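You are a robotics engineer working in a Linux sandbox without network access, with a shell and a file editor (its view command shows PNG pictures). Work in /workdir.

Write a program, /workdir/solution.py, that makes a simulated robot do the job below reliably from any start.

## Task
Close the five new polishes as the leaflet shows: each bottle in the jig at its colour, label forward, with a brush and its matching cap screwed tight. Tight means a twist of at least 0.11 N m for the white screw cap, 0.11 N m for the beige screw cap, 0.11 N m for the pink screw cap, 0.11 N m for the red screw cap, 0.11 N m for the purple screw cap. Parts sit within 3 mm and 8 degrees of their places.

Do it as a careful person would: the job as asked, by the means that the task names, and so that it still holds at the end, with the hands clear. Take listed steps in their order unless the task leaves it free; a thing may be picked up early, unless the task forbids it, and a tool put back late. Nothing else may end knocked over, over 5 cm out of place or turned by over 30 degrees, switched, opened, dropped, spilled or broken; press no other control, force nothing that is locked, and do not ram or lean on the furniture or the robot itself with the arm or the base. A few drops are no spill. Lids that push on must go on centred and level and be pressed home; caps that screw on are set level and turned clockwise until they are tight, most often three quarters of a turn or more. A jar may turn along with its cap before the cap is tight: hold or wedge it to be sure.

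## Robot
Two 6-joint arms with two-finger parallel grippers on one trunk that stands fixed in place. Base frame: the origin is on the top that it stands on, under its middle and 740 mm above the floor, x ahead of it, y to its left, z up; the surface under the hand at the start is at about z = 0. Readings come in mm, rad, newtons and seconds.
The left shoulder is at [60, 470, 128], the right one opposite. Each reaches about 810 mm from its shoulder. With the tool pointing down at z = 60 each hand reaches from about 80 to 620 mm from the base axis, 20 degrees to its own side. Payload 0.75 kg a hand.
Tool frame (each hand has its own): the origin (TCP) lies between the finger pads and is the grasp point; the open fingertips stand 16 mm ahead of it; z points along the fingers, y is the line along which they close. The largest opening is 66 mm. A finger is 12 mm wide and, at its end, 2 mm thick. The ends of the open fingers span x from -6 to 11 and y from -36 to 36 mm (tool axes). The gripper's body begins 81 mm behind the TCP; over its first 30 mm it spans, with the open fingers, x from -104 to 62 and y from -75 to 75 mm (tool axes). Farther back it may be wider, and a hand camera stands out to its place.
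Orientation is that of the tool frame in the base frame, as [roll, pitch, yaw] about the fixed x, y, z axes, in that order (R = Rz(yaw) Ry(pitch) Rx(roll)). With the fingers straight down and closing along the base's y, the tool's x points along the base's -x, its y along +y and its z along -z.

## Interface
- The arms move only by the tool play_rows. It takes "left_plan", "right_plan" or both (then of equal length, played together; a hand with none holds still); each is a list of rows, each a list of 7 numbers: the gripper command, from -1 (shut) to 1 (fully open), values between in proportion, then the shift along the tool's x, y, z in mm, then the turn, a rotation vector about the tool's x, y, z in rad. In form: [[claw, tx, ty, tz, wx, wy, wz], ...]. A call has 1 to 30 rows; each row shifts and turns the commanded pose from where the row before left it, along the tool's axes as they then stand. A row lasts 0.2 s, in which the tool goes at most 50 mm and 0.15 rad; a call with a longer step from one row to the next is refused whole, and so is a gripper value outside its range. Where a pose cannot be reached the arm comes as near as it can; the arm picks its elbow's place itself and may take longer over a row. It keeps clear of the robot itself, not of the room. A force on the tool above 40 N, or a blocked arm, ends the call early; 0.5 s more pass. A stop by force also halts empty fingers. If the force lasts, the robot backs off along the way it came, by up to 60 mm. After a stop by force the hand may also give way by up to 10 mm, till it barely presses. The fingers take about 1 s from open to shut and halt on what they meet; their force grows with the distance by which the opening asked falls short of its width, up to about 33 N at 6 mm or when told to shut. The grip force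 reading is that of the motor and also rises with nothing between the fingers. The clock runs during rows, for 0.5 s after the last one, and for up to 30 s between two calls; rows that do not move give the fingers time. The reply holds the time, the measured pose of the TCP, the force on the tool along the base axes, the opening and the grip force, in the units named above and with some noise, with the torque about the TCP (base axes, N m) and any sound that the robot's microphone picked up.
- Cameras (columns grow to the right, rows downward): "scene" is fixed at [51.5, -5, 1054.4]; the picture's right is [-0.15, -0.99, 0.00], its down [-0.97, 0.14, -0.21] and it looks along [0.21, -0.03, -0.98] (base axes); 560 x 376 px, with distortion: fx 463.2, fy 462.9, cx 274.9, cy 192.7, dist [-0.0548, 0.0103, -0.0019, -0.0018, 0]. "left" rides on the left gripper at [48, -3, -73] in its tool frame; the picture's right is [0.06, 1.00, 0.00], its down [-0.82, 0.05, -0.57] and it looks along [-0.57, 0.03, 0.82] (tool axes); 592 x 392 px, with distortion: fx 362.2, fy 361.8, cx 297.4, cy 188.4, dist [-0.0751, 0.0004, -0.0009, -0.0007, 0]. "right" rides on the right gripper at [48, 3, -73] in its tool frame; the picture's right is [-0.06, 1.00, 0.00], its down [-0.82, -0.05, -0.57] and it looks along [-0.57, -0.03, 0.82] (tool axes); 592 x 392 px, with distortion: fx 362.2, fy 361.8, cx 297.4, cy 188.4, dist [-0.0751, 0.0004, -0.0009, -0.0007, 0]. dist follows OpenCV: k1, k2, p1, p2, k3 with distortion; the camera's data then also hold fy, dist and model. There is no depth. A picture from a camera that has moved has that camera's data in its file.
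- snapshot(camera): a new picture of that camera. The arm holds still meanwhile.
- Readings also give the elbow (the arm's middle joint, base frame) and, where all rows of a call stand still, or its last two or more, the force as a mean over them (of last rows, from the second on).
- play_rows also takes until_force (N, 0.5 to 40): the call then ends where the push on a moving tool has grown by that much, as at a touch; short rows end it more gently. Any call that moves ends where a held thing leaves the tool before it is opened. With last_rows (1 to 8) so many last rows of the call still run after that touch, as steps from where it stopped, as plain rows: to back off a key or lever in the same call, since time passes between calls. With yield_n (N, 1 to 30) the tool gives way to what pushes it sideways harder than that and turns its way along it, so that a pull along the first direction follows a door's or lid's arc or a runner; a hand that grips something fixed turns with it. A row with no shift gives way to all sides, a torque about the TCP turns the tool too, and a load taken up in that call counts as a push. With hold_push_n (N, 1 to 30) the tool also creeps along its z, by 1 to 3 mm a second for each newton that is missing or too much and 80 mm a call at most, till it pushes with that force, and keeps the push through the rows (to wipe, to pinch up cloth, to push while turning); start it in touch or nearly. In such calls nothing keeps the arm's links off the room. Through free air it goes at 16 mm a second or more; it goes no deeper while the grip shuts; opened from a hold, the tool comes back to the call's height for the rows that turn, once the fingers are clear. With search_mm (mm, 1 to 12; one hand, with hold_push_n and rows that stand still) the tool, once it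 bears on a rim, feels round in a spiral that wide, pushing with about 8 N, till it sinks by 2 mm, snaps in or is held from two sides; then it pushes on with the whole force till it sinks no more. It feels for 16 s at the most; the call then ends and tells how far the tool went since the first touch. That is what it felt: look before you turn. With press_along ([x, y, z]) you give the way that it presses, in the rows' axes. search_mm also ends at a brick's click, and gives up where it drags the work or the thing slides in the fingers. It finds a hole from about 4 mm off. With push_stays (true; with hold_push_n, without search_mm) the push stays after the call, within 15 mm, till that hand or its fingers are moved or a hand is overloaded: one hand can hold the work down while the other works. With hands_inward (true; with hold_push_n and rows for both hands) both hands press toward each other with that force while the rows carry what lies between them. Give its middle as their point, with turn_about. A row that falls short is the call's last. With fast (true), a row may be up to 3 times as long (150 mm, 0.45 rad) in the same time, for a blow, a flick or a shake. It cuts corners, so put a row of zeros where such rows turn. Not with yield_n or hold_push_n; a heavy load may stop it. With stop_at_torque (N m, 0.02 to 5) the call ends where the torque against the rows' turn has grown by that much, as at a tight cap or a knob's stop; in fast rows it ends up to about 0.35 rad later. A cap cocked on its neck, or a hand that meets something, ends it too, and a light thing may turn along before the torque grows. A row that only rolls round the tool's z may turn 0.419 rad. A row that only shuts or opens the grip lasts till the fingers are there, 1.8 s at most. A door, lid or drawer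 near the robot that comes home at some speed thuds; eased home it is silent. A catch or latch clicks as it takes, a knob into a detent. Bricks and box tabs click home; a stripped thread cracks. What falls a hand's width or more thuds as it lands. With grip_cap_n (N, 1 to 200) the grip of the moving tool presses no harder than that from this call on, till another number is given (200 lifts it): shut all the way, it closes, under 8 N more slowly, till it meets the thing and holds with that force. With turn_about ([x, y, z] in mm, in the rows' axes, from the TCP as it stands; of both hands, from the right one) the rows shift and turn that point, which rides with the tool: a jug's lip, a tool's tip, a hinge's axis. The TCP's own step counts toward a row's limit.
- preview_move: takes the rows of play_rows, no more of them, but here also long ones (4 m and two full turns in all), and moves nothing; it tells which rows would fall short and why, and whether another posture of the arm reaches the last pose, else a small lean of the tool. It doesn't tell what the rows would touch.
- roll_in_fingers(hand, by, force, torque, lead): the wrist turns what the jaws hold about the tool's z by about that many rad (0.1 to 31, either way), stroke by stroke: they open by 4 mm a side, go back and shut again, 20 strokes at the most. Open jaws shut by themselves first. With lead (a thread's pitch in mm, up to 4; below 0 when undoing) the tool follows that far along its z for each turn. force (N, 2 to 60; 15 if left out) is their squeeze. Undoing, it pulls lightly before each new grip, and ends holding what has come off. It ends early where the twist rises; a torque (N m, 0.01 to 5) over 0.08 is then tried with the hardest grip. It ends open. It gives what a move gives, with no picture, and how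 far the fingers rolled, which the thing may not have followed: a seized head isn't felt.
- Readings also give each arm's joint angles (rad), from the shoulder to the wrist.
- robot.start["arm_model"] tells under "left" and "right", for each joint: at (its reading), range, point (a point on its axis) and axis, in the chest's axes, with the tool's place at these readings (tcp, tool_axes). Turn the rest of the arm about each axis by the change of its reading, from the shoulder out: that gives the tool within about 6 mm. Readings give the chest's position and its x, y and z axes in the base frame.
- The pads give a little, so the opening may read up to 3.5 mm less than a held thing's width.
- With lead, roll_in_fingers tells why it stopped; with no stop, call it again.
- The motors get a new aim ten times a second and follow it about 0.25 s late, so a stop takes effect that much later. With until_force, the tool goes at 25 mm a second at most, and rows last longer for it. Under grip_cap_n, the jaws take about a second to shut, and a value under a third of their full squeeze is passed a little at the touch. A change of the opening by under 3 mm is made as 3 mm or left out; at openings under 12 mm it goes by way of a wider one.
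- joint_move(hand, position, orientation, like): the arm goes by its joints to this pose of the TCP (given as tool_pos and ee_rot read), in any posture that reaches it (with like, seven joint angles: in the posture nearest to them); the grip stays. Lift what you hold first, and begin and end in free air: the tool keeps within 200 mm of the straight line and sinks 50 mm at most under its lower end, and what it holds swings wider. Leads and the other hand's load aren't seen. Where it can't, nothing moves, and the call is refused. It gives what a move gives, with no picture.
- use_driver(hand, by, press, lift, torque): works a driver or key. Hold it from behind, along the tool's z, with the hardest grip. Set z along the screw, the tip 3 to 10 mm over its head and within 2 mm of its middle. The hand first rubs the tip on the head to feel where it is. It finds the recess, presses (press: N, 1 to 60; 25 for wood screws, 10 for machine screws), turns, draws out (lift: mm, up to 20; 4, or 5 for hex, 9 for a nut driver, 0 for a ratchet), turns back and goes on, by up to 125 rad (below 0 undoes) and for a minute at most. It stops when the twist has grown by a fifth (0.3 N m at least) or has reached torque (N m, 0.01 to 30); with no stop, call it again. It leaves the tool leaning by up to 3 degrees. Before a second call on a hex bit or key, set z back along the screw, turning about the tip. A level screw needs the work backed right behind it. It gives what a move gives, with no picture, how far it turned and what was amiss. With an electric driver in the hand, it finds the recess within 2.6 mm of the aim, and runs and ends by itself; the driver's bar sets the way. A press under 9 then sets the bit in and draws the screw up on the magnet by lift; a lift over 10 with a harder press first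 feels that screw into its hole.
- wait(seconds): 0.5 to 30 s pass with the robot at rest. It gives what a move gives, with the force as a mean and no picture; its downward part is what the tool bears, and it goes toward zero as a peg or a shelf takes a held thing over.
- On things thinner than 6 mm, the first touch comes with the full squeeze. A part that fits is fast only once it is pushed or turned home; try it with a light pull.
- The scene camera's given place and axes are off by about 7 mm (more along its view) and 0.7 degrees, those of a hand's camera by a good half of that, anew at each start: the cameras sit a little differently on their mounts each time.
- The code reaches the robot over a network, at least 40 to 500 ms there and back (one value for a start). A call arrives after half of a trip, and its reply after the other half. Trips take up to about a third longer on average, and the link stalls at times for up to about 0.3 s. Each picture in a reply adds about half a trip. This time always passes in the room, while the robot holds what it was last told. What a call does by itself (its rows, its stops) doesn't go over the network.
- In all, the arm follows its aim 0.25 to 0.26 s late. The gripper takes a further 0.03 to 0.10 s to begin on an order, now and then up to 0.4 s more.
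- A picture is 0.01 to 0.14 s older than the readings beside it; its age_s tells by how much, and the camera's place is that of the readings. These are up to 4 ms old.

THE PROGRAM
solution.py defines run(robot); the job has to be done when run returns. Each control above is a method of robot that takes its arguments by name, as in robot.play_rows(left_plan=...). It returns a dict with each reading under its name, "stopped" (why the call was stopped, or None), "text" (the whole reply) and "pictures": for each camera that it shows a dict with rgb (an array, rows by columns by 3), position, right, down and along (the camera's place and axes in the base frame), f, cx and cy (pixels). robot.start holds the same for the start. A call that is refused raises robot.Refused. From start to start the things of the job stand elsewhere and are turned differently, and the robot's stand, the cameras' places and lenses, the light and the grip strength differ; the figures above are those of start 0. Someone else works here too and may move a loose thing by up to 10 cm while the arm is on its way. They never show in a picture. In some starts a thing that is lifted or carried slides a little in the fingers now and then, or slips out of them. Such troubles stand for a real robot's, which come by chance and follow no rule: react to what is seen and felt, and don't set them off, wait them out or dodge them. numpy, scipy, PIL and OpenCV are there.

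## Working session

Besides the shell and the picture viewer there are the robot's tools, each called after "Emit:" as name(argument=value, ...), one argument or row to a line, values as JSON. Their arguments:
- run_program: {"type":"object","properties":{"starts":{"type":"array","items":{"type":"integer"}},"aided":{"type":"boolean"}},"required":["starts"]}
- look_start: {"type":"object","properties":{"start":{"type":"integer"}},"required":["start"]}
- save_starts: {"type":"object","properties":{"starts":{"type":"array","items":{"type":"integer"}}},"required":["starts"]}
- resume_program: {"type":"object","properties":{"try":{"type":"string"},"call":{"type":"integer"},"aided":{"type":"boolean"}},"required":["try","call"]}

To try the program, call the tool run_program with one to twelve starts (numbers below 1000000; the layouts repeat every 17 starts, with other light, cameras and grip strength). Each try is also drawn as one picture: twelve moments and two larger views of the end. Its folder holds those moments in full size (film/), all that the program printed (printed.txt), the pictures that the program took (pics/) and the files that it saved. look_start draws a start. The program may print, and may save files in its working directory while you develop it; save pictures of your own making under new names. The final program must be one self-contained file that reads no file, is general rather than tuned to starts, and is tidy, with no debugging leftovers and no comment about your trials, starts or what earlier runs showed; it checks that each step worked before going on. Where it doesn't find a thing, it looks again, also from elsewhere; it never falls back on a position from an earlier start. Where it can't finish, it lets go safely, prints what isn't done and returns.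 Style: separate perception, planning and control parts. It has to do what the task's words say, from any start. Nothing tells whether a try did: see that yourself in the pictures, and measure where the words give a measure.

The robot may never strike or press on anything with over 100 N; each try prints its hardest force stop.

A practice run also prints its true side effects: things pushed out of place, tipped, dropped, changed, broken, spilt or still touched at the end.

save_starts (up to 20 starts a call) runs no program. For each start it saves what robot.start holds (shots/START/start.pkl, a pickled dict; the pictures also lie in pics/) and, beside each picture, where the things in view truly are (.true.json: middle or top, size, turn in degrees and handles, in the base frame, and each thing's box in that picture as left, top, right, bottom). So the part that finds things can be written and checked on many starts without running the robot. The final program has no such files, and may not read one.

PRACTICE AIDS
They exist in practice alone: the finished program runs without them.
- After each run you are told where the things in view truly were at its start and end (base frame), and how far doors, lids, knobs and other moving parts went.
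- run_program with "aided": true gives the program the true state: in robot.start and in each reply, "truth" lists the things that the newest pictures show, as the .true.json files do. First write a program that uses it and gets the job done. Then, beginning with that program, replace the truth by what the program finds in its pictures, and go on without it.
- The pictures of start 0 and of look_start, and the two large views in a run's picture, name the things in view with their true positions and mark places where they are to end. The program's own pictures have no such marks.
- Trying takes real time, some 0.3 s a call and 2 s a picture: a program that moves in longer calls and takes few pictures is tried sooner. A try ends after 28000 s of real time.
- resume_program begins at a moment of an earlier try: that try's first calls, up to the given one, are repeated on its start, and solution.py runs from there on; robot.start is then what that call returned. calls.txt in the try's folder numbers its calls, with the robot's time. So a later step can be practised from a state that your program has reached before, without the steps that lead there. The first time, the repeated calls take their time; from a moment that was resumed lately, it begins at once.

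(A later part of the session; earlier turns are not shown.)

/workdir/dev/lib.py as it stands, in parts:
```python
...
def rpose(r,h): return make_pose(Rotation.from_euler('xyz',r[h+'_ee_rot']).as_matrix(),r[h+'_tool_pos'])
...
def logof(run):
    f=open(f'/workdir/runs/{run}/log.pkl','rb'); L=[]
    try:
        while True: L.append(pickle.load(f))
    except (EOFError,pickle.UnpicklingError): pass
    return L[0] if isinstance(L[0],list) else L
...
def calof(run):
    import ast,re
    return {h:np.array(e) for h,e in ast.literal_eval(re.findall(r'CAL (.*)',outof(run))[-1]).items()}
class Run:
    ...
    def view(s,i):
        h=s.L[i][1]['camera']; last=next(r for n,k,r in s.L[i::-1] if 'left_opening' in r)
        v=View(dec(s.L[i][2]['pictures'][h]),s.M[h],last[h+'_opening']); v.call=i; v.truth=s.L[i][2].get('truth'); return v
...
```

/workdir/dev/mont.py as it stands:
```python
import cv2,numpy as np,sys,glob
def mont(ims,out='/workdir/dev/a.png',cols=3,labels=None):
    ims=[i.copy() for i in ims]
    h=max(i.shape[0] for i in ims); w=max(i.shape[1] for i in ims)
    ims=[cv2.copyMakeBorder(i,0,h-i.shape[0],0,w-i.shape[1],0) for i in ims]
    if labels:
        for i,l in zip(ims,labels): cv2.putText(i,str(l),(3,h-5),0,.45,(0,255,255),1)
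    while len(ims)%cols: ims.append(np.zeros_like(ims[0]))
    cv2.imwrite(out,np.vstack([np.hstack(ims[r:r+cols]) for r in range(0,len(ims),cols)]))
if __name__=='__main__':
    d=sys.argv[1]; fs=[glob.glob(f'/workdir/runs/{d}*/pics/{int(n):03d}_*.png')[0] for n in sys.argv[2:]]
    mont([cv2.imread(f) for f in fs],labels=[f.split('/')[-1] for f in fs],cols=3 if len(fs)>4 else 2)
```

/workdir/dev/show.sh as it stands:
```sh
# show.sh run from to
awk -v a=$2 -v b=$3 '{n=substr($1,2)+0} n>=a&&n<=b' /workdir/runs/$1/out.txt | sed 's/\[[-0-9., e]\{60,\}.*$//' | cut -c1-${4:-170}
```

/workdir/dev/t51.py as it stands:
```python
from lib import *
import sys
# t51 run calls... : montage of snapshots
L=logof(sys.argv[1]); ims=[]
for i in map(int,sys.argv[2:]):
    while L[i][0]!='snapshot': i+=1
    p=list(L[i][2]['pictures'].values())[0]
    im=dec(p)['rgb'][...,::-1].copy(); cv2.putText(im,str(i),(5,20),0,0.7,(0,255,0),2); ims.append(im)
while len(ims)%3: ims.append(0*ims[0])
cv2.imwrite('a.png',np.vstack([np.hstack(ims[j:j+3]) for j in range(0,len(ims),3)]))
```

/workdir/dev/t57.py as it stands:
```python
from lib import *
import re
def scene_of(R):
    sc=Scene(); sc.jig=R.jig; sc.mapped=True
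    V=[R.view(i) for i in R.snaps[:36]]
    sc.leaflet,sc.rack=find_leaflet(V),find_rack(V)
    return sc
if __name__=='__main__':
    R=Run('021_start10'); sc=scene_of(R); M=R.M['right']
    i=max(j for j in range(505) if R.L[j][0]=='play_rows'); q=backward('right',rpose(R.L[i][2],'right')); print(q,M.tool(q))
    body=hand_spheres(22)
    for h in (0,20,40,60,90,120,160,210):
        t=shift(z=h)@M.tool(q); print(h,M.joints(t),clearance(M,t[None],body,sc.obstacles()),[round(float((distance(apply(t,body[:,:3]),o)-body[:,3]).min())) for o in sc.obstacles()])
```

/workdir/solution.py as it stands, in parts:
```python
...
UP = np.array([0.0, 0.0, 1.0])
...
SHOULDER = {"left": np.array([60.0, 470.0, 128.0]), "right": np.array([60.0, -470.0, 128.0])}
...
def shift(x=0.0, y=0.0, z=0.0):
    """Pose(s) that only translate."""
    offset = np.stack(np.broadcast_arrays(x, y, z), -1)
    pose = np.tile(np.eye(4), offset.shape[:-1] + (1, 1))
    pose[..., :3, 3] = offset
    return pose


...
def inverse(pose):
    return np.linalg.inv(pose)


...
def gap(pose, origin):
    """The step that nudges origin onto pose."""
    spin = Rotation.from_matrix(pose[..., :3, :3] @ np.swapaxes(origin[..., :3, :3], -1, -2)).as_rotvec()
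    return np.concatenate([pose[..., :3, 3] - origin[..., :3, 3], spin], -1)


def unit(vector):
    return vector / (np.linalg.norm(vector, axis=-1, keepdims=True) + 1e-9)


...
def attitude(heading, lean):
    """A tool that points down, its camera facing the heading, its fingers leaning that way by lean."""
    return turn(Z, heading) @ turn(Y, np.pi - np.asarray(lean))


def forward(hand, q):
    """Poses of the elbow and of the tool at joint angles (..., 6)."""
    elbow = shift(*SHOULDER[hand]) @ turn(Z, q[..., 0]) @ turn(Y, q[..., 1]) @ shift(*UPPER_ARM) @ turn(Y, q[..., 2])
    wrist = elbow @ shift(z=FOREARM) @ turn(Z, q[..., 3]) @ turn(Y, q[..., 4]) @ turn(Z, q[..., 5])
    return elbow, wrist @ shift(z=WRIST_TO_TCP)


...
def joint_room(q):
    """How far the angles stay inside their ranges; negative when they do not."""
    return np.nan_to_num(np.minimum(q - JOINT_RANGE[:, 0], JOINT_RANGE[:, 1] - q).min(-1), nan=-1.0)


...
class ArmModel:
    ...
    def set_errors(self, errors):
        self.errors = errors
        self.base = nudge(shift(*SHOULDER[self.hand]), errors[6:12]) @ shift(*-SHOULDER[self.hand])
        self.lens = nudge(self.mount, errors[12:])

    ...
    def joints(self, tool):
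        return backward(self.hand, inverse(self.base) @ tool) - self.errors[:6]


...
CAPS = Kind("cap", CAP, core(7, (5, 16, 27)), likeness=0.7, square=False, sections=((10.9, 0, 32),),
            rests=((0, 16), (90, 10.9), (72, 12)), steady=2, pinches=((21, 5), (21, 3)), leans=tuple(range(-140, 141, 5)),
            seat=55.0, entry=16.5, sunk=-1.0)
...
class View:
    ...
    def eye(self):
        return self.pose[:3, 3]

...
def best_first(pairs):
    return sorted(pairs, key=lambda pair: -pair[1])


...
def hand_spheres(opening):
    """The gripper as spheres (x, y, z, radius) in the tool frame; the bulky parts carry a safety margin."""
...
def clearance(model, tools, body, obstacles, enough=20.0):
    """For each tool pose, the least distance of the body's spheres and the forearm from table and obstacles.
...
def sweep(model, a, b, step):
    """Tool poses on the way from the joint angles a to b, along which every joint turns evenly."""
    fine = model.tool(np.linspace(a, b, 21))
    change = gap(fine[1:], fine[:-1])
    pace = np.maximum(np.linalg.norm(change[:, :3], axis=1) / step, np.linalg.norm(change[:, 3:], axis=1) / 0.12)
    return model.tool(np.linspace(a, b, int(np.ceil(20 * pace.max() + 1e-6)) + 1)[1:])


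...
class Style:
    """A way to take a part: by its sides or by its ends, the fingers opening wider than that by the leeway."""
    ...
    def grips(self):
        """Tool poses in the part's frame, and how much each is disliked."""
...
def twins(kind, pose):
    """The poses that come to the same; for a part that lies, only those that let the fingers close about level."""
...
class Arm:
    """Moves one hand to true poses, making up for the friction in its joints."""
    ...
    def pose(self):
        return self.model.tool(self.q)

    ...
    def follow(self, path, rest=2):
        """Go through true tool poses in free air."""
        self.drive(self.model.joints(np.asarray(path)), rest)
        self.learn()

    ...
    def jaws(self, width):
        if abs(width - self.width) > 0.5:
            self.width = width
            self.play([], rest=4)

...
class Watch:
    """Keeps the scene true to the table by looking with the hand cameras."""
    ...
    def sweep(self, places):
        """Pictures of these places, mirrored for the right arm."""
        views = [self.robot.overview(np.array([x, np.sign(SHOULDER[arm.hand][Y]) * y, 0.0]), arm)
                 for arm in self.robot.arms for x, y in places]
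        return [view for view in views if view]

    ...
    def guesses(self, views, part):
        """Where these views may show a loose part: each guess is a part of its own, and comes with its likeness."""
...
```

Emit:
run_program(
  starts=[36,43,28,25,29,31,32,100010,100011,100014,100017],
  aided=true,
)

```text
start 36: the program ran to its end; ended at 2270 s after 1103 calls; force stops 0; side effects: none; picture: runs/025_start36/film.png
truly, at the start (base frame, mm): capping jig middle [250.0, 50.0, 12.0], turned -90.0 degrees; square white bottle middle [232.0, 323.0, 34.0], turned -92.0 degrees; polish brush middle [303.0, -144.0, 38.0], turned -90.0 degrees; square beige bottle middle [302.0, 259.0, 34.0], turned -92.0 degrees; polish brush middle [303.0, -181.0, 38.0], turned -90.0 degrees; square pink bottle middle [238.0, 367.0, 34.0], turned 98.0 degrees; polish brush middle [303.0, -218.0, 38.0], turned -90.0 degrees; square red bottle middle [304.0, 321.0, 34.0], turned -92.0 degrees; polish brush middle [303.0, -255.0, 38.0], turned -90.0 degrees; square purple bottle middle [230.0, 262.0, 34.0], turned -92.0 degrees; polish brush middle [303.0, -292.0, 38.0], turned -90.0 degrees; white screw cap middle [195.0, -240.0, 19.0], turned -80.0 degrees; beige screw cap middle [124.0, -99.0, 11.0], turned 166.0 degrees; pink screw cap middle [195.0, -386.0, 11.0], turned -122.0 degrees; red screw cap middle [180.0, -173.0, 19.0], turned -135.0 degrees; purple screw cap middle [272.0, -224.0, 19.0], turned -86.0 degrees
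truly, at the end (base frame, mm): capping jig middle [250.0, 50.0, 12.0], turned -90.0 degrees; square white bottle middle [256.0, 158.0, 36.0], turned -92.0 degrees; square beige bottle middle [256.0, 104.0, 36.0], turned -92.0 degrees; square pink bottle middle [256.0, 51.0, 36.0], turned -91.0 degrees; square red bottle middle [256.0, -4.0, 36.0], turned -92.0 degrees; square purple bottle middle [256.0, -58.0, 36.0], turned -92.0 degrees; white screw cap middle [256.0, 158.0, 65.0], turned 175.0 degrees; beige screw cap middle [256.0, 104.0, 65.0], turned -79.0 degrees; pink screw cap middle [256.0, 51.0, 65.0], turned -54.0 degrees; red screw cap middle [256.0, -4.0, 65.0], turned -77.0 degrees; purple screw cap middle [256.0, -58.0, 65.0], turned -146.0 degrees; bottle board middle [268.0, 322.0, 4.0], turned -92.0 degrees; cap board middle [259.0, -219.0, 27.0], turned -90.0 degrees; swatch display leaflet middle [359.0, -840.0, 153.0], turned -90.0 degrees
setback: something was moved near the purple bottle
setback: the brush is not where it was put
setback: the brush did not get to its place
setback: something was moved near the red cap
white polish: closed
beige polish: closed
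pink polish: closed
red polish: closed
purple polish: closed

start 43: the program ran to its end; ended at 1741 s after 889 calls; force stops 0; side effects: none; picture: runs/025_start43/film.png
truly, at the start (base frame, mm): capping jig middle [324.0, -8.0, 12.0], turned 116.0 degrees; square white bottle middle [274.0, 268.0, 34.0], turned -90.0 degrees; polish brush middle [353.0, -194.0, 38.0], turned -90.0 degrees; square beige bottle middle [346.0, 206.0, 34.0], turned -90.0 degrees; polish brush middle [353.0, -231.0, 38.0], turned -90.0 degrees; square pink bottle middle [274.0, 330.0, 34.0], turned -90.0 degrees; polish brush middle [353.0, -268.0, 38.0], turned -90.0 degrees; square red bottle middle [343.0, 286.0, 34.0], turned -141.0 degrees; polish brush middle [353.0, -305.0, 38.0], turned -90.0 degrees; square purple bottle middle [274.0, 206.0, 34.0], turned -90.0 degrees; polish brush middle [353.0, -342.0, 38.0], turned -90.0 degrees; white screw cap middle [180.0, -401.0, 11.0], turned -141.0 degrees; beige screw cap middle [130.0, -178.0, 11.0], turned -83.0 degrees; pink screw cap middle [314.0, -423.0, 11.0], turned 93.0 degrees; red screw cap middle [211.0, -246.0, 15.0], turned 148.0 degrees; purple screw cap middle [267.0, -287.0, 19.0], turned 15.0 degrees
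truly, at the end (base frame, mm): capping jig middle [324.0, -8.0, 12.0], turned 115.0 degrees; square white bottle middle [366.0, -108.0, 36.0], turned 113.0 degrees; square beige bottle middle [342.0, -60.0, 36.0], turned 113.0 degrees; square pink bottle middle [319.0, -11.0, 36.0], turned 117.0 degrees; square red bottle middle [296.0, 38.0, 36.0], turned 113.0 degrees; square purple bottle middle [273.0, 87.0, 36.0], turned 114.0 degrees; white screw cap middle [366.0, -108.0, 65.0], turned -45.0 degrees; beige screw cap middle [342.0, -60.0, 65.0], turned 106.0 degrees; pink screw cap middle [319.0, -11.0, 65.0], turned 147.0 degrees; red screw cap middle [296.0, 38.0, 65.0], turned -178.0 degrees; purple screw cap middle [273.0, 87.0, 65.0], turned 155.0 degrees; cap board middle [309.0, -268.0, 27.0], turned -90.0 degrees; bottle board middle [310.0, 268.0, 4.0], turned -90.0 degrees
setback: something was moved near the purple bottle
white polish: closed
beige polish: closed
pink polish: closed
red polish: closed
purple polish: closed

start 28: the program ran to its end; ended at 1473 s after 803 calls; force stops 0; side effects: none; picture: runs/025_start28/film.png
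truly, at the start (base frame, mm): capping jig middle [300.0, -50.0, 12.0], turned -90.0 degrees; square white bottle middle [274.0, 218.0, 34.0], turned -90.0 degrees; polish brush middle [353.0, -238.0, 38.0], turned -89.0 degrees; square beige bottle middle [323.0, 156.0, 34.0], turned -120.0 degrees; polish brush middle [353.0, -275.0, 38.0], turned -89.0 degrees; square pink bottle middle [274.0, 280.0, 34.0], turned -90.0 degrees; polish brush middle [354.0, -312.0, 38.0], turned -89.0 degrees; square red bottle middle [326.0, 235.0, 34.0], turned 139.0 degrees; polish brush middle [354.0, -349.0, 38.0], turned -89.0 degrees; square purple bottle middle [274.0, 156.0, 34.0], turned -90.0 degrees; polish brush middle [355.0, -386.0, 38.0], turned -89.0 degrees; white screw cap middle [285.0, -385.0, 19.0], turned 152.0 degrees; red screw cap middle [264.0, -247.0, 19.0], turned -20.0 degrees; purple screw cap middle [306.0, -301.0, 19.0], turned -27.0 degrees; cap board middle [311.0, -313.0, 27.0], turned -89.0 degrees; polish batch leaflet middle [564.0, -62.0, 133.0], turned -93.0 degrees
truly, at the end (base frame, mm): capping jig middle [300.0, -50.0, 12.0], turned -90.0 degrees; square white bottle middle [306.0, 58.0, 36.0], turned -92.0 degrees; square beige bottle middle [306.0, 4.0, 36.0], turned -92.0 degrees; square pink bottle middle [307.0, -51.0, 36.0], turned -90.0 degrees; polish brush middle [306.0, 4.0, 45.0], turned 86.0 degrees; square red bottle middle [306.0, -104.0, 36.0], turned -92.0 degrees; square purple bottle middle [306.0, -158.0, 36.0], turned -92.0 degrees; polish brush middle [307.0, -51.0, 46.0], turned 90.0 degrees; white screw cap middle [306.0, 58.0, 65.0], turned 144.0 degrees; beige screw cap middle [306.0, 4.0, 65.0],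 turned 128.0 degrees; red screw cap middle [306.0, -104.0, 65.0], turned 102.0 degrees; purple screw cap middle [306.0, -158.0, 65.0], turned 118.0 degrees; cap board middle [308.0, -314.0, 27.0], turned -89.0 degrees; bottle board middle [310.0, 218.0, 4.0], turned -90.0 degrees
setback: the right arm was stopped: out of reach
setback: the right arm was stopped: out of reach
setback: the right arm was stopped: out of reach
setback: the right arm was stopped: out of reach
setback: something was moved near the red cap
setback: the right arm was stopped: out of reach
setback: the right arm was stopped: out of reach
setback: the right arm was stopped: out of reach
setback: the right arm was stopped: out of reach
white polish: closed
beige polish: closed
pink polish: not done, its cap is not screwed tight
red polish: closed
purple polish: closed

start 25: the program ran to its end; ended at 1570 s after 865 calls; force stops 0; side effects: none; picture: runs/025_start25/film.png
truly, at the start (base frame, mm): capping jig middle [250.0, 50.0, 12.0], turned -90.0 degrees; square white bottle middle [224.0, 318.0, 34.0], turned -90.0 degrees; polish brush middle [303.0, -144.0, 38.0], turned -90.0 degrees; square beige bottle middle [307.0, 253.0, 34.0], turned -38.0 degrees; polish brush middle [303.0, -181.0, 38.0], turned -90.0 degrees; square pink bottle middle [224.0, 380.0, 34.0], turned -90.0 degrees; polish brush middle [303.0, -218.0, 38.0], turned -90.0 degrees; square red bottle middle [298.0, 343.0, 34.0], turned 71.0 degrees; polish brush middle [303.0, -255.0, 38.0], turned -90.0 degrees; square purple bottle middle [224.0, 256.0, 34.0], turned -90.0 degrees; polish brush middle [303.0, -292.0, 38.0], turned -90.0 degrees; white screw cap middle [208.0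, -258.0, 24.0], turned -90.0 degrees; beige screw cap middle [52.0, -88.0, 11.0], turned -92.0 degrees; pink screw cap middle [227.0, -374.0, 11.0], turned 132.0 degrees; red screw cap middle [126.0, -171.0, 11.0], turned -151.0 degrees; purple screw cap middle [266.0, -205.0, 19.0], turned 115.0 degrees
truly, at the end (base frame, mm): capping jig middle [250.0, 50.0, 12.0], turned -90.0 degrees; square white bottle middle [256.0, 158.0, 36.0], turned -92.0 degrees; square beige bottle middle [256.0, 104.0, 36.0], turned -92.0 degrees; square pink bottle middle [256.0, 50.0, 36.0], turned -92.0 degrees; square red bottle middle [256.0, -4.0, 36.0], turned -92.0 degrees; square purple bottle middle [256.0, -58.0, 36.0], turned -92.0 degrees; white screw cap middle [256.0, 158.0, 65.0], turned -69.0 degrees; beige screw cap middle [256.0, 104.0, 65.0], turned -177.0 degrees; pink screw cap middle [256.0, 50.0, 65.0], turned 170.0 degrees; red screw cap middle [256.0, -4.0, 65.0], turned 142.0 degrees; purple screw cap middle [256.0, -58.0, 65.0], turned 53.0 degrees; bottle board middle [260.0, 318.0, 4.0], turned -90.0 degrees; cap board middle [259.0, -219.0, 27.0], turned -90.0 degrees
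setback: the left arm was stopped: stopped in row 6 (left hand): the held thing left the tool; the commanded pose is now the measured one
setback: the pink bottle did not get to its place
white polish: closed
beige polish: closed
pink polish: closed
red polish: closed
purple polish: closed

start 29: the program ran to its end; ended at 1597 s after 882 calls; force stops 0; side effects: none; picture: runs/025_start29/film.png
truly, at the start (base frame, mm): capping jig middle [277.0, 39.0, 12.0], turned 19.0 degrees; square white bottle middle [284.0, 304.0, 34.0], turned 82.0 degrees; polish brush middle [353.0, -144.0, 38.0], turned -90.0 degrees; square beige bottle middle [346.0, 265.0, 34.0], turned -84.0 degrees; polish brush middle [353.0, -181.0, 38.0], turned -90.0 degrees; square pink bottle middle [287.0, 381.0, 34.0], turned -114.0 degrees; polish brush middle [353.0, -218.0, 38.0], turned -90.0 degrees; square red bottle middle [340.0, 327.0, 34.0], turned -84.0 degrees; polish brush middle [353.0, -255.0, 38.0], turned -90.0 degrees; square purple bottle middle [275.0, 257.0, 34.0], turned -84.0 degrees; polish brush middle [353.0, -292.0, 38.0], turned -90.0 degrees; white screw cap middle [236.0, -239.0, 19.0], turned -134.0 degrees; beige screw cap middle [196.0, -67.0, 11.0], turned 139.0 degrees; pink screw cap middle [150.0, -324.0, 11.0], turned -8.0 degrees; red screw cap middle [193.0, -151.0, 11.0], turned 168.0 degrees; purple screw cap middle [319.0, -213.0, 19.0], turned 49.0 degrees
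truly, at the end (base frame, mm): capping jig middle [277.0, 39.0, 12.0], turned 19.0 degrees; square white bottle middle [173.0, 10.0, 36.0], turned 17.0 degrees; square beige bottle middle [224.0, 28.0, 36.0], turned 17.0 degrees; square pink bottle middle [275.0, 45.0, 36.0], turned 17.0 degrees; square red bottle middle [326.0, 63.0, 36.0], turned 17.0 degrees; square purple bottle middle [377.0, 80.0, 36.0], turned 17.0 degrees; white screw cap middle [173.0, 10.0, 65.0], turned 179.0 degrees; beige screw cap middle [224.0, 28.0, 65.0], turned 162.0 degrees; pink screw cap middle [275.0, 45.0, 65.0], turned 42.0 degrees; red screw cap middle [326.0, 63.0, 65.0], turned -133.0 degrees; purple screw cap middle [377.0, 80.0, 65.0], turned -104.0 degrees; bottle board middle [304.0, 323.0, 4.0], turned -84.0 degrees; cap board middle [309.0, -219.0, 27.0], turned -90.0 degrees; swatch display leaflet middle [409.0, -840.0, 153.0], turned -90.0 degrees
white polish: closed
beige polish: closed
pink polish: closed
red polish: closed
purple polish: closed

start 31: the program ran to its end; ended at 1648 s after 900 calls; force stops 0; side effects: none; picture: runs/025_start31/film.png
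truly, at the start (base frame, mm): capping jig middle [200.0, 0.0, 12.0], turned -90.0 degrees; square white bottle middle [179.0, 251.0, 34.0], turned -176.0 degrees; polish brush middle [222.0, -194.0, 38.0], turned -97.0 degrees; square beige bottle middle [246.0, 206.0, 34.0], turned -90.0 degrees; polish brush middle [217.0, -231.0, 38.0], turned -97.0 degrees; square pink bottle middle [174.0, 330.0, 34.0], turned -90.0 degrees; polish brush middle [213.0, -267.0, 38.0], turned -97.0 degrees; square red bottle middle [246.0, 268.0, 34.0], turned -90.0 degrees; polish brush middle [208.0, -304.0, 38.0], turned -97.0 degrees; square purple bottle middle [174.0, 206.0, 34.0], turned -90.0 degrees; polish brush middle [203.0, -341.0, 38.0], turned -97.0 degrees; white screw cap middle [291.0, -405.0, 11.0], turned -48.0 degrees; beige screw cap middle [160.0, -184.0, 24.0], turned -97.0 degrees; pink screw cap middle [216.0, -422.0, 11.0], turned 51.0 degrees; red screw cap middle [124.0, -216.0, 24.0], turned -97.0 degrees; purple screw cap middle [166.0, -319.0, 19.0], turned -118.0 degrees
truly, at the end (base frame, mm): capping jig middle [200.0, 0.0, 12.0], turned -90.0 degrees; square white bottle middle [206.0, 108.0, 36.0], turned -93.0 degrees; square beige bottle middle [206.0, 54.0, 36.0], turned -92.0 degrees; polish brush middle [206.0, 54.0, 45.0], turned 88.0 degrees; square pink bottle middle [206.0, 0.0, 36.0], turned -92.0 degrees; square red bottle middle [206.0, -54.0, 36.0], turned -92.0 degrees; square purple bottle middle [206.0, -108.0, 36.0], turned -92.0 degrees; polish brush middle [206.0, 0.0, 45.0], turned 85.0 degrees; white screw cap middle [206.0, 108.0, 65.0], turned -163.0 degrees; beige screw cap middle [206.0, 54.0, 65.0], turned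 153.0 degrees; pink screw cap middle [206.0, 0.0, 65.0], turned -158.0 degrees; red screw cap middle [206.0, -54.0, 65.0], turned 152.0 degrees; purple screw cap middle [206.0, -108.0, 65.0], turned 98.0 degrees; cap board middle [169.0, -263.0, 27.0], turned -98.0 degrees; bottle board middle [210.0, 268.0, 4.0], turned -90.0 degrees
white polish: closed
beige polish: closed
pink polish: closed
red polish: closed
purple polish: closed

start 32: the program ran to its end; ended at 1715 s after 909 calls; force stops 0; side effects: none; picture: runs/025_start32/film.png
truly, at the start (base frame, mm): capping jig middle [235.0, 56.0, 12.0], turned -150.0 degrees; square white bottle middle [224.0, 318.0, 34.0], turned -90.0 degrees; polish brush middle [303.0, -144.0, 38.0], turned -90.0 degrees; square beige bottle middle [276.0, 257.0, 34.0], turned 152.0 degrees; polish brush middle [303.0, -181.0, 38.0], turned -90.0 degrees; square pink bottle middle [245.0, 379.0, 34.0], turned 145.0 degrees; polish brush middle [303.0, -218.0, 38.0], turned -90.0 degrees; square red bottle middle [296.0, 353.0, 34.0], turned 6.0 degrees; polish brush middle [303.0, -255.0, 38.0], turned -90.0 degrees; square purple bottle middle [224.0, 256.0, 34.0], turned -90.0 degrees; polish brush middle [303.0, -292.0, 38.0], turned -90.0 degrees; white screw cap middle [165.0, -235.0, 16.0], turned 155.0 degrees; beige screw cap middle [157.0, -100.0, 11.0], turned 149.0 degrees; pink screw cap middle [90.0, -338.0, 11.0], turned -103.0 degrees; red screw cap middle [271.0, -65.0, 11.0], turned -11.0 degrees; purple screw cap middle [254.0, -181.0, 19.0], turned -49.0 degrees
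truly, at the end (base frame, mm): capping jig middle [235.0, 56.0, 12.0], turned -150.0 degrees; square white bottle middle [331.0, 106.0, 36.0], turned -152.0 degrees; square beige bottle middle [285.0, 78.0, 36.0], turned -150.0 degrees; square pink bottle middle [239.0, 51.0, 36.0], turned -150.0 degrees; square red bottle middle [191.0, 24.0, 36.0], turned -152.0 degrees; square purple bottle middle [145.0, -3.0, 36.0], turned -152.0 degrees; white screw cap middle [331.0, 106.0, 65.0], turned 4.0 degrees; beige screw cap middle [285.0, 78.0, 65.0], turned 166.0 degrees; pink screw cap middle [239.0, 51.0, 65.0], turned 122.0 degrees; red screw cap middle [191.0, 24.0, 65.0], turned -93.0 degrees; purple screw cap middle [145.0, -3.0, 65.0], turned -13.0 degrees; bottle board middle [260.0, 318.0, 4.0], turned -90.0 degrees; cap board middle [259.0, -219.0, 27.0], turned -90.0 degrees; swatch display leaflet middle [359.0, -840.0, 153.0], turned -90.0 degrees
white polish: closed
beige polish: closed
pink polish: closed
red polish: closed
purple polish: closed

start 100010: the program ran to its end; ended at 2536 s after 1410 calls; force stops 0; side effects: none; picture: runs/025_start100010/film.png
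truly, at the start (base frame, mm): capping jig middle [224.0, 70.0, 12.0], turned -70.0 degrees; square white bottle middle [224.0, 318.0, 34.0], turned -90.0 degrees; polish brush middle [303.0, -144.0, 38.0], turned -90.0 degrees; square beige bottle middle [296.0, 256.0, 34.0], turned -90.0 degrees; polish brush middle [303.0, -181.0, 38.0], turned -90.0 degrees; square pink bottle middle [224.0, 380.0, 34.0], turned -90.0 degrees; polish brush middle [303.0, -218.0, 38.0], turned -90.0 degrees; square red bottle middle [296.0, 318.0, 34.0], turned -90.0 degrees; polish brush middle [303.0, -255.0, 38.0], turned -90.0 degrees; square purple bottle middle [224.0, 256.0, 34.0], turned -90.0 degrees; polish brush middle [303.0, -292.0, 38.0], turned -90.0 degrees; white screw cap middle [195.0, -272.0, 19.0], turned 134.0 degrees; beige screw cap middle [290.0, -83.0, 11.0], turned -13.0 degrees; pink screw cap middle [135.0, -323.0, 11.0], turned -35.0 degrees; red screw cap middle [99.0, -102.0, 11.0], turned 131.0 degrees; purple screw cap middle [270.0, -220.0, 19.0], turned 109.0 degrees
truly, at the end (base frame, mm): capping jig middle [224.0, 70.0, 12.0], turned -70.0 degrees; square white bottle middle [193.0, 173.0, 36.0], turned -71.0 degrees; square beige bottle middle [211.0, 123.0, 36.0], turned -72.0 degrees; square pink bottle middle [230.0, 72.0, 36.0], turned -72.0 degrees; square red bottle middle [249.0, 21.0, 36.0], turned -72.0 degrees; square purple bottle middle [267.0, -29.0, 36.0], turned -72.0 degrees; white screw cap middle [193.0, 173.0, 65.0], turned -90.0 degrees; beige screw cap middle [211.0, 123.0, 65.0], turned 93.0 degrees; pink screw cap middle [230.0, 72.0, 65.0], turned 91.0 degrees; red screw cap middle [249.0, 21.0, 65.0],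 turned -7.0 degrees; purple screw cap middle [267.0, -29.0, 65.0], turned 122.0 degrees; bottle board middle [260.0, 318.0, 4.0], turned -90.0 degrees; cap board middle [258.0, -220.0, 27.0], turned -90.0 degrees; polish batch leaflet middle [479.0, 80.0, 133.0], turned -90.0 degrees
setback: something was moved near the purple bottle
setback: test drop
setback: the pink bottle did not get to its place
setback: test drop
setback: the brush did not get to its place
setback: test drop
setback: the brush did not get to its place
setback: test drop
setback: the brush did not get to its place
setback: something was moved near the brush
setback: something was moved near the brush
setback: something was moved near the brush
setback: test drop
setback: the white cap did not get to its place
white polish: closed
beige polish: closed
pink polish: closed
red polish: closed
purple polish: closed

start 100011: the program ran to its end; ended at 1796 s after 1058 calls; force stops 0; side effects: none; picture: runs/025_start100011/film.png
truly, at the start (base frame, mm): capping jig middle [300.0, 0.0, 12.0], turned -90.0 degrees; square white bottle middle [274.0, 268.0, 34.0], turned -90.0 degrees; square beige bottle middle [346.0, 206.0, 34.0], turned -90.0 degrees; square pink bottle middle [299.0, 327.0, 34.0], turned -11.0 degrees; square red bottle middle [322.0, 264.0, 34.0], turned -15.0 degrees; square purple bottle middle [274.0, 206.0, 34.0], turned -90.0 degrees; white screw cap middle [167.0, -364.0, 11.0], turned 11.0 degrees; beige screw cap middle [185.0, -128.0, 11.0], turned 110.0 degrees; pink screw cap middle [354.0, -421.0, 11.0], turned 170.0 degrees; red screw cap middle [166.0, -220.0, 11.0], turned 17.0 degrees; purple screw cap middle [283.0, -280.0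, 19.0], turned 10.0 degrees; cap board middle [310.0, -268.0, 27.0], turned -90.0 degrees; bottle board middle [310.0, 268.0, 4.0], turned -90.0 degrees; polish batch leaflet middle [578.0, 39.0, 133.0], turned -79.0 degrees
truly, at the end (base frame, mm): capping jig middle [300.0, 0.0, 12.0], turned -90.0 degrees; square white bottle middle [306.0, 108.0, 36.0], turned -92.0 degrees; polish brush middle [306.0, -54.0, 45.0], turned 106.0 degrees; square beige bottle middle [306.0, 54.0, 36.0], turned -92.0 degrees; square pink bottle middle [306.0, 0.0, 36.0], turned -92.0 degrees; square red bottle middle [306.0, -54.0, 36.0], turned -92.0 degrees; square purple bottle middle [306.0, -108.0, 36.0], turned -92.0 degrees; polish brush middle [306.0, 0.0, 45.0], turned 88.0 degrees; white screw cap middle [306.0, 108.0, 65.0], turned 70.0 degrees; beige screw cap middle [306.0, 54.0, 65.0], turned 156.0 degrees; pink screw cap middle [306.0, 0.0, 65.0], turned 158.0 degrees; red screw cap middle [306.0, -54.0, 65.0], turned 90.0 degrees; purple screw cap middle [306.0, -108.0, 65.0], turned 159.0 degrees; bottle board middle [310.0, 268.0, 4.0], turned -90.0 degrees; cap board middle [308.0, -269.0, 27.0], turned -90.0 degrees
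setback: test drop
setback: the purple bottle did not get to its place
setback: test drop
setback: the red bottle did not get to its place
setback: test drop
setback: the pink bottle did not get to its place
setback: test drop
setback: the brush did not get to its place
setback: test drop
setback: the brush did not get to its place
white polish: closed
beige polish: closed
pink polish: closed
red polish: closed
purple polish: closed

start 100014: the program ran to its end; ended at 4624 s after 1957 calls; force stops 0; side effects: none; picture: runs/025_start100014/film.png
truly, at the start (base frame, mm): capping jig middle [250.0, 50.0, 12.0], turned -90.0 degrees; square white bottle middle [227.0, 316.0, 34.0], turned -91.0 degrees; polish brush middle [303.0, -144.0, 38.0], turned -90.0 degrees; square beige bottle middle [293.0, 266.0, 34.0], turned -101.0 degrees; polish brush middle [303.0, -181.0, 38.0], turned -90.0 degrees; square pink bottle middle [227.0, 378.0, 34.0], turned -91.0 degrees; polish brush middle [303.0, -218.0, 38.0], turned -90.0 degrees; square red bottle middle [299.0, 316.0, 34.0], turned -91.0 degrees; polish brush middle [303.0, -255.0, 38.0], turned -90.0 degrees; square purple bottle middle [226.0, 254.0, 34.0], turned -91.0 degrees; polish brush middle [303.0, -292.0, 38.0], turned -90.0 degrees; white screw cap middle [191.0, -243.0, 19.0], turned 75.0 degrees; beige screw cap middle [233.0, -127.0, 19.0], turned 147.0 degrees; pink screw cap middle [202.0, -389.0, 11.0], turned -124.0 degrees; red screw cap middle [86.0, -78.0, 11.0], turned -39.0 degrees; purple screw cap middle [221.0, -200.0, 19.0], turned -121.0 degrees
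truly, at the end (base frame, mm): capping jig middle [250.0, 50.0, 12.0], turned -90.0 degrees; square white bottle middle [256.0, 158.0, 36.0], turned -92.0 degrees; square beige bottle middle [256.0, 104.0, 36.0], turned -92.0 degrees; square pink bottle middle [256.0, 50.0, 36.0], turned -92.0 degrees; square red bottle middle [256.0, -4.0, 36.0], turned -92.0 degrees; square purple bottle middle [256.0, -58.0, 36.0], turned -90.0 degrees; polish brush middle [398.0, -171.0, 4.0], turned 114.0 degrees; white screw cap middle [256.0, 158.0, 65.0], turned -84.0 degrees; beige screw cap middle [256.0, 104.0, 65.0], turned 143.0 degrees; pink screw cap middle [256.0, 50.0, 65.0], turned -69.0 degrees; red screw cap middle [256.0, -4.0, 65.0], turned 22.0 degrees; purple screw cap middle [220.0, -201.0, 19.0], turned -32.0 degrees; bottle board middle [263.0, 316.0, 4.0], turned -91.0 degrees; cap board middle [259.0, -219.0, 27.0], turned -90.0 degrees; polish batch leaflet middle [488.0, 101.0, 133.0], turned -95.0 degrees; swatch display leaflet middle [359.0, -840.0, 153.0], turned -90.0 degrees
setback: test drop
setback: the pink bottle did not get to its place
setback: test drop
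setback: the white bottle did not get to its place
setback: test drop
setback: the brush did not get to its place
setback: test drop
setback: the brush did not get to its place
setback: test drop
setback: the brush did not get to its place
setback: the brush was not found
setback: the brush was not found
setback: the brush was not found
setback: the brush was not found
setback: the brush was not found
setback: the brush was not found
setback: the brush was not found
setback: the brush was not found
white polish: closed
beige polish: closed
pink polish: closed
red polish: closed
purple polish: not done, it has no brush

start 100017: the program ran to its end; ended at 2216 s after 1119 calls; force stops 0; side effects: none; picture: runs/025_start100017/film.png
truly, at the start (base frame, mm): capping jig middle [300.0, 100.0, 12.0], turned -90.0 degrees; square white bottle middle [262.0, 367.0, 34.0], turned -89.0 degrees; polish brush middle [353.0, -94.0, 38.0], turned -90.0 degrees; square beige bottle middle [316.0, 324.0, 34.0], turned 88.0 degrees; square pink bottle middle [278.0, 415.0, 34.0], turned -10.0 degrees; square red bottle middle [334.0, 368.0, 34.0], turned -89.0 degrees; square purple bottle middle [263.0, 305.0, 34.0], turned -89.0 degrees; polish brush middle [353.0, -242.0, 38.0], turned -90.0 degrees; beige screw cap middle [102.0, 1.0, 11.0], turned 132.0 degrees; pink screw cap middle [129.0, -242.0, 11.0], turned 114.0 degrees; red screw cap middle [236.0, -127.0, 19.0], turned 134.0 degrees; purple screw cap middle [265.0, -193.0, 19.0], turned 20.0 degrees; cap board middle [310.0, -168.0, 27.0], turned -90.0 degrees; polish batch leaflet middle [554.0, 124.0, 133.0], turned -85.0 degrees; bottle board middle [298.0, 368.0, 4.0],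 turned -89.0 degrees
truly, at the end (base frame, mm): capping jig middle [300.0, 100.0, 12.0], turned -90.0 degrees; square white bottle middle [306.0, 208.0, 36.0], turned -92.0 degrees; square beige bottle middle [306.0, 154.0, 36.0], turned -92.0 degrees; square pink bottle middle [306.0, 100.0, 36.0], turned -92.0 degrees; polish brush middle [306.0, -8.0, 45.0], turned -70.0 degrees; square red bottle middle [306.0, 46.0, 36.0], turned -92.0 degrees; square purple bottle middle [306.0, -8.0, 36.0], turned -92.0 degrees; white screw cap middle [306.0, 208.0, 65.0], turned 47.0 degrees; beige screw cap middle [306.0, 154.0, 65.0], turned 112.0 degrees; pink screw cap middle [306.0, 100.0, 65.0], turned -155.0 degrees; red screw cap middle [306.0, 46.0, 65.0], turned -106.0 degrees; purple screw cap middle [306.0, -8.0, 65.0], turned -63.0 degrees; bottle board middle [298.0, 368.0, 4.0], turned -89.0 degrees; cap board middle [310.0, -168.0, 27.0], turned -90.0 degrees; swatch display leaflet middle [409.0, -790.0, 153.0], turned -90.0 degrees
setback: test drop
setback: the beige bottle did not get to its place
setback: test drop
setback: the white bottle does not go in
setback: the white bottle does not go in
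setback: the white bottle had to be put down
setback: test drop
setback: the brush did not get to its place
setback: test drop
setback: the brush did not get to its place
setback: test drop
setback: the red cap did not get to its place
white polish: closed
beige polish: closed
pink polish: closed
red polish: closed
purple polish: closed
```

```bash
cd /workdir/dev; grep -E "MOVE pink cap|SETBACK" ../runs/025_start28/out.txt | cut -c1-140; python - <<'E'
from lib import *
L=logof('025_start28')
for i,(n,k,r) in enumerate(L):
    if n=='play_rows' and 'out of reach' in r['text']:
        P=rpose(r,'right'); print(i,len(k['right_plan']),P[:3,3]-[60,-470,0],P[:3,Y],P[:3,Z],r['right_opening'],[l[58:200] for l in r['text'].split('\n') if 'out of reach' in l])
print(calof('025_start28')['right'].round(3))
E
```

```text
[625] MOVE pink cap 2 right ENDS 0.0 90.0 30.0 False 0.8 [ 158.93 -389.7    11.76]
[627] SETBACK the right arm was stopped: out of reach
[629] MOVE pink cap 2 right NARROW 45.0 135.0 45.0 False 0.4 [ 158.93 -389.7    11.76]
[631] SETBACK the right arm was stopped: out of reach
[633] MOVE pink cap 2 right  -50.0 130.0 41.0 False 0.1 [ 158.93 -389.7    11.76]
[635] SETBACK the right arm was stopped: out of reach
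[637] MOVE pink cap 2 right ENDS 0.0 90.0 40.0 False 0.0 [ 158.93 -389.7    11.76]
[639] SETBACK the right arm was stopped: out of reach
[645] SETBACK something was moved near the red cap
[784] MOVE pink cap 2 right  55.0 125.0 37.0 False -0.2 [ 158.93 -389.77   11.95]
[786] SETBACK the right arm was stopped: out of reach
[788] MOVE pink cap 2 right ENDS -0.0 90.0 34.0 False -0.2 [ 158.93 -389.77   11.95]
[790] SETBACK the right arm was stopped: out of reach
[792] MOVE pink cap 2 right  -40.0 140.0 51.0 False -0.5 [ 158.93 -389.77   11.95]
[795] SETBACK the right arm was stopped: out of reach
[797] MOVE pink cap 2 right NARROW 75.0 105.0 28.0 False -0.6 [ 158.93 -389.77   11.95]
[800] SETBACK the right arm was stopped: out of reach
627 27 [115.9  77.9  67.3] [-0.22  0.97  0.12] [-0.47 -0.   -0.88] 40.9 [" row 23 (row 23: the arm would meet the robot's body; short by 2.0 mm and 0.122 rad)"]
631 17 [106.9  85.2  94.3] [-1.   -0.01  0.  ] [ 0.01 -0.71 -0.7 ] 26.1 [" row 13 (row 13: the arm would meet the robot's body; short by 5.0 mm and 0.0 rad)"]
635 30 [108.1  83.4  97.7] [ 0.98  0.02 -0.21] [-0.15 -0.65 -0.75] 31.0 [" row 27 (row 27: the arm would meet the robot's body; short by 5.0 mm and 0.0 rad)"]
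639 22 [111.3  79.6  98.6] [-0.02  1.    0.01] [-0.65 -0.01 -0.76] 40.9 [" row 18 (row 18: the arm would meet the robot's body; short by 9.0 mm and 0.0 rad)"]
786 11 [111.6  92.7  69.8] [-0.98 -0.03  0.2 ] [-0.15 -0.56 -0.81] 32.2 [" row 8 (row 8: the arm would meet the robot's body; short by 4.0 mm and 0.017 rad)"]
790 21 [108.1  80.9  99.1] [ 0.03 -1.   -0.  ] [-0.56 -0.02 -0.83] 41.2 [" row 17 (row 17: the arm would meet the robot's body; short by 9.0 mm and 0.0 rad)"]
795 18 [109.6  85.3  95. ] [ 0.98  0.01 -0.21] [-0.12 -0.77 -0.62] 30.2 [" row 15 (row 15: the arm would meet the robot's body; short by 21.0 mm and 0.0 rad)"]
800 4 [108.2  82.2  93. ] [-0.91 -0.02  0.41] [-0.39 -0.27 -0.88] 25.2 [" row 1 (row 1: the arm would meet the robot's body; short by 21.0 mm and 0.0 rad)"]
[ 0.    0.   -0.    0.   -0.01  0.01 -6.68 -1.49 -0.4  -0.   -0.    0.   -4.89  1.87  9.65 -0.   -0.   -0.  ]
```

```bash
cd /workdir/dev; n=$(grep -m1 "not where it was put" ../runs/025_start36/out.txt | sed 's/\[\([0-9]*\).*/\1/'); sh show.sh 025_start36 $((n-28)) $((n+170)) 150 | grep -E "SEAT|CONFIRM|SETBACK|MOVE|FELT|search" | cut -c1-170 | awk 'NR<14 || /CONFIRM|MOVE/'; echo; grep -E "DROP|CONFIRM brush|not found" ../runs/025_start100014/out.txt | head -24 | cut -c1-120; echo; n=$(grep -m1 "moved near the brush" ../runs/025_start100010/out.txt | sed 's/\[\([0-9]*\).*/\1/'); sh show.sh 025_start100010 $((n-12)) $((n+70)) 150 | grep -E "follow brush|CONFIRM|SETBACK|MOVE|gripped"
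```

```text
[299]   FELT [-0.33  0.34 25.04] , 0.0], [0.0, 0.0, 1.0]] stopped in row 2 (right hand): it sank and bears again, or is held from two sides; the comma
[302]   FELT [ 0.73  4.25 -0.91] , 0.0], [0.0, 0.0, 1.0]] stopped in row 2 (right hand): it sank and bears again, or is held from two sides; the comma
[306]   SEAT brush [0.13 1.01 0.32] 0.48
[310]   SEAT brush [ 1.18  1.03 -0.34] 0.0
[312]   SEAT brush [ 2.17  1.53 -1.36] 0.16
[314] SETBACK in carry the brush is not where it was put
[315] SETBACK the brush did not get to its place
[318]   search brush [222.97 184.43 254.44] [(array([223.,  58.,  28.]), 0.5), (array([251., 101.,  66.]), 0.47), (array([250.,  -7.,  66.]), 0.65)]
[324]   CONFIRM brush [250.5   -7.33  65.55] 1.0 True 0.39
[327]   search brush [141.05 189.89 254.12] [(array([251., 101.,  66.]), 0.34), (array([250.,  47.,  66.]), 0.46)]
[329]   search brush [221.41 268.47 256.49] [(array([268.,  26.,  28.]), 0.61), (array([252., 155.,  66.]), 0.67), (array([250.,  47.,  66.]), 0.55)]
[333]   CONFIRM brush [252.54 157.76  65.33] 1.0 True 0.56
[337]   CONFIRM brush [264.73 -19.52  27.31] 1.0 False 0.42
[341]   CONFIRM brush [250.12  47.89  65.18] 1.0 True 0.38
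[347]   CONFIRM brush [238.41 131.79  28.55] 84.0 False 0.52
[353]   CONFIRM brush [251.33  71.92  38.11] 54.0 False 0.35
[357]   CONFIRM brush [251.8  102.31  67.13] 1.0 True 0.12
[366]   CONFIRM brush [276.81 -64.71   9.8 ] 84.0 False 0.42
[380]   CONFIRM brush [233.6  -32.09  27.69] 84.0 False 0.37
[384]   CONFIRM brush [-10.32 -72.87  14.52] 84.0 False 0.12
[418]   CONFIRM brush [262.3  -26.7   19.77] 67.0 False 0.42
[442]   CONFIRM brush [ 342.45 -196.96    5.57] 84.0 False 0.22
[452]   CONFIRM brush [256.4  -33.4    4.55] 84.0 False 0.36
[456]   CONFIRM brush [ 329.02 -310.47   12.11] 84.0 False 0.25
[460] MOVE brush 0 right  -25.0 25.0 25.0 True 2.2 [ 294.94 -148.27   58.35]

[171] DROP 7/15 pink bottle [287.64 257.85 138.56]
[282] DROP 2/5 white bottle [246.45 255.73  88.58]
[441] DROP over brush [254.81  49.61 122.36]
[455]   CONFIRM brush [258.13  51.78  66.03] 1.0 True 0.74
[477] DROP 7/12 brush [ 315.17 -115.66  154.3 ]
[491]   CONFIRM brush [274.85  48.59  35.18] 1.0 False 0.43
[502]   CONFIRM brush [274.37 -63.94  29.4 ] 84.0 False 0.34
[506]   CONFIRM brush [ 303.62 -179.19   56.99] 1.0 True 0.36
[512]   CONFIRM brush [288.01 -58.48  13.22] 84.0 False 0.51
[516]   CONFIRM brush [263.71 -73.49  27.45] 84.0 False 0.36
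[522]   CONFIRM brush [284.41 -38.31   6.7 ] 84.0 False 0.36
[540]   CONFIRM brush [ 566.19 -266.08    4.14] 84.0 False 0.25
[596]   CONFIRM brush [ 305.69 -220.96   58.82] 1.0 True 0.37
[600]   CONFIRM brush [ 353.09 -246.34   11.9 ] 87.0 False 0.39
[604]   CONFIRM brush [ 304.58 -289.14   57.09] 1.0 True 0.4
[624] DROP 8/9 brush [275.56 -30.24 134.64]
[635]   CONFIRM brush [312.15 -62.74   3.47] 84.0 False 0.83
[740]   CONFIRM brush [ 269.83 -114.91    4.61] 84.0 False 0.31
[774]   CONFIRM brush [ 564.43 -301.57    4.41] 84.0 False 0.21
[784]   CONFIRM brush [ 304.72 -183.93   57.89] 1.0 True 0.47
[818]   CONFIRM brush [ 306.97 -219.81   58.01] 1.0 True 0.42
[822]   CONFIRM brush [ 306.47 -141.4    56.81] 1.0 True 0.46
[826]   CONFIRM brush [ 307.4  -289.71   56.77] 1.0 True 0.47
[826] SETBACK the brush was not found

[665] MOVE brush 3 left  -90.0 90.0 6.0 False 2.1 [338.36  -9.68   3.85]
[668]   follow brush 2 False 84.0 [ 0.02 -0.02 -0.04] [-0.06 -0.   -0.01  0.   -0.   -0.05] 0.16
[668]   follow brush 2 True 84.0 [-0.    0.    0.01] [-0.06  0.   -0.01  0.   -0.   -0.05] 0.16
[668] SETBACK something was moved near the brush
[681]   CONFIRM brush [219.72 166.32  28.46] 84.0 False 0.91
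[681] MOVE brush 3 left  -85.0 85.0 24.0 False 0.7 [220.   166.34  28.39]
[684]   follow brush 2 False 84.0 [-0.04 -0.1   0.09] [-0.44 -0.18 -0.24 -0.02  0.05 -1.08] 0.81
[687]   follow brush 3 False 85.0 [-0.05  0.06  0.21] [-0.28 -0.09 -0.03 -0.02  0.03 -0.72] 0.75
[692]   gripped brush 9.9 [-0.07 -0.24 -1.38  0.07 -0.04  0.16]
[720]   follow brush 0 True 84.0 [-0.53 -0.14 -0.23] [ 0.02  0.   -0.05 -0.    0.    0.01] 0.87
[723]   follow brush 1 True 84.0 [0.05 0.06 0.11] [ 0.1   0.19 -0.16  0.01  0.02 -0.25] 0.84
[723] MOVE brush 3 left  -65.0 65.0 19.0 True 2.0 [129.52  -0.08   4.28]
[727]   follow brush 2 False 85.0 [ 0.14 -0.12  0.09] [ 0.25 -0.18 -1.09  0.01  0.   -0.13] 0.77
[729]   follow brush 3 False 85.0 [-0.    0.   -0.07] [ 0.02 -0.02 -1.34 -0.01  0.01  0.18] 0.76
[736]   gripped brush 9.9 [ 0.33 -0.51  1.01 -0.22 -0.04  0.16]
```

```bash
cd /workdir/dev; cp -r src src_025; python - <<'E'
from t57 import *
R=Run('025_start28'); sc=scene_of(R); part=sc.caps[2]
V=[R.view(j) for j in [j for j in R.snaps if j<=625][-2:]]
g,l=best_first(Watch(None,sc).guesses(V,part))[0]; print(g.middle,g.pose[:3,Z],l)
open('exp7.py','w').write(f'''

import pickle
def say(*a): pass
def run(robot):
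    arm=Arm(robot,'right'); M=arm.model; M.set_errors(np.array({calof("025_start28")["right"].tolist()})); out=[]; rng=np.random.default_rng(0)
    arm.follow(sweep(M,arm.q,M.joints(shift(280,-380,150)@attitude(0,0)),35))
    cap=np.array({g.pose.tolist()})
    for style in (Style(CAPS),Style(CAPS,True),Style(CAPS,False,4.),Style(CAPS,True,4.)):
        arm.jaws(style.opening); here=forward('right',arm.aim)[1]
        G,_=style.grips(); T=(twins(CAPS,cap)[:(1 if style.by_ends else 10),None]@G).reshape(-1,4,4)
        T=T[clearance(M,T,hand_spheres(style.opening),[])>0.8]; T=T[joint_room(M.joints(T))>0.07]
        for t in T[rng.permutation(len(T))[:70]]:
            radial=unit((t[:3,3]-SHOULDER['right'])*[1,1,0]); res=[]
            for slant in (UP,-t[:3,Z]/max(-t[Z,Z],0.5),UP+0.7*radial):
                q=M.joints(shift(*(np.linspace(60,0,21)[:,None]*slant).T)@t)
                if joint_room(q).min()<0: res.append('joint'); continue
                seq=np.concatenate([here[None],forward('right',q)[1]]); steps=gap(inverse(seq[:-1])@seq[1:],np.eye(4))
                res.append(robot.preview_move(right_plan=[[style.opening/33-1,*map(float,s)] for s in steps])['text'])
            out.append((style.by_ends,style.leeway,t,res))
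    pickle.dump(out,open('probe.pkl','wb'))
''')
E
cat src/[a-z]_*.py exp7.py > ../solution.py; grep -E "MOVE brush|SEAT brush|CONFIRM brush.* 0\.[6-9]|SETBACK|DROP" ../runs/025_start36/out.txt | cut -c1-110; python - <<'E'
from lib import *
L=logof('025_start36')
for i in (306,310,312,333,480,500,520):
    while L[i][0]!='snapshot': i+=1
    print(i,[np.array(t['centre']).round() for t in L[i][2]['truth'] if 'brush' in t['name']])
E
python t51.py 025_start36 306 310 312 329 331 333
```

```text
[ 158.88 -389.83   11.72] [ 0.02 -1.    0.  ] 1.1259034558603238
[85] SETBACK something was moved near the purple bottle
[270] MOVE brush 0 right  -25.0 25.0 25.0 True 2.2 [ 294.97 -184.75   58.43]
[306]   SEAT brush [0.13 1.01 0.32] 0.48
[310]   SEAT brush [ 1.18  1.03 -0.34] 0.0
[312]   SEAT brush [ 2.17  1.53 -1.36] 0.16
[314] SETBACK in carry the brush is not where it was put
[315] SETBACK the brush did not get to its place
[460] MOVE brush 0 right  -25.0 25.0 25.0 True 2.2 [ 294.94 -148.27   58.35]
[489]   SEAT brush [-0.31 -0.58 -0.08] 0.68
[494] MOVE brush 1 right  -15.0 15.0 15.0 True 2.7 [ 293.44 -296.85   59.67]
[528]   SEAT brush [-0.83  0.72  0.25] 0.82
[533] MOVE brush 2 right  -0.0 0.0 0.0 True 3.0 [ 293.55 -222.39   59.76]
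[569]   SEAT brush [-0.71 -0.61  0.26] 0.83
[574] MOVE brush 3 right  -0.0 0.0 0.0 True 3.0 [ 292.98 -259.56   59.89]
[611]   SEAT brush [0.71 1.03 0.32] 0.78
[649]   CONFIRM brush [161.3  186.29   4.75] 84.0 False 0.83
[649] MOVE brush 4 left  -60.0 60.0 24.0 True 2.2 [161.3  186.29   4.75]
[684]   SEAT brush [-1.22 -0.36 -0.9 ] 0.0
[687]   SEAT brush [-0.53 -0.92 -0.1 ] 0.93
[913] SETBACK something was moved near the red cap
306 [array([ 303., -144.,   38.]), array([252., 145.,  61.]), array([ 303., -218.,   38.]), array([ 303., -255.,   38.]), array([ 303., -292.,   38.])]
310 [array([ 303., -144.,   38.]), array([252., 145.,  61.]), array([ 303., -218.,   38.]), array([ 303., -255.,   38.]), array([ 303., -292.,   38.])]
312 [array([ 303., -144.,   38.]), array([252., 145.,  61.]), array([ 303., -218.,   38.]), array([ 303., -255.,   38.]), array([ 303., -292.,   38.])]
333 [array([ 303., -144.,   38.]), array([252., 145.,  61.]), array([ 303., -218.,   38.]), array([ 303., -255.,   38.]), array([ 303., -292.,   38.])]
480 [array([256., 158.,  87.]), array([246., 150.,  59.]), array([ 302., -219.,   38.]), array([ 302., -256.,   38.]), array([ 303., -293.,   38.])]
500 [array([256., 159.,  46.]), array([165., 187.,   4.]), array([ 302., -219.,   38.]), array([ 302., -256.,   38.]), array([ 303., -293.,   38.])]
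528 [array([256., 159.,  46.]), array([165., 187.,   4.]), array([ 302., -219.,   38.]), array([ 302., -256.,   38.]), array([256., 105.,  46.])]
```

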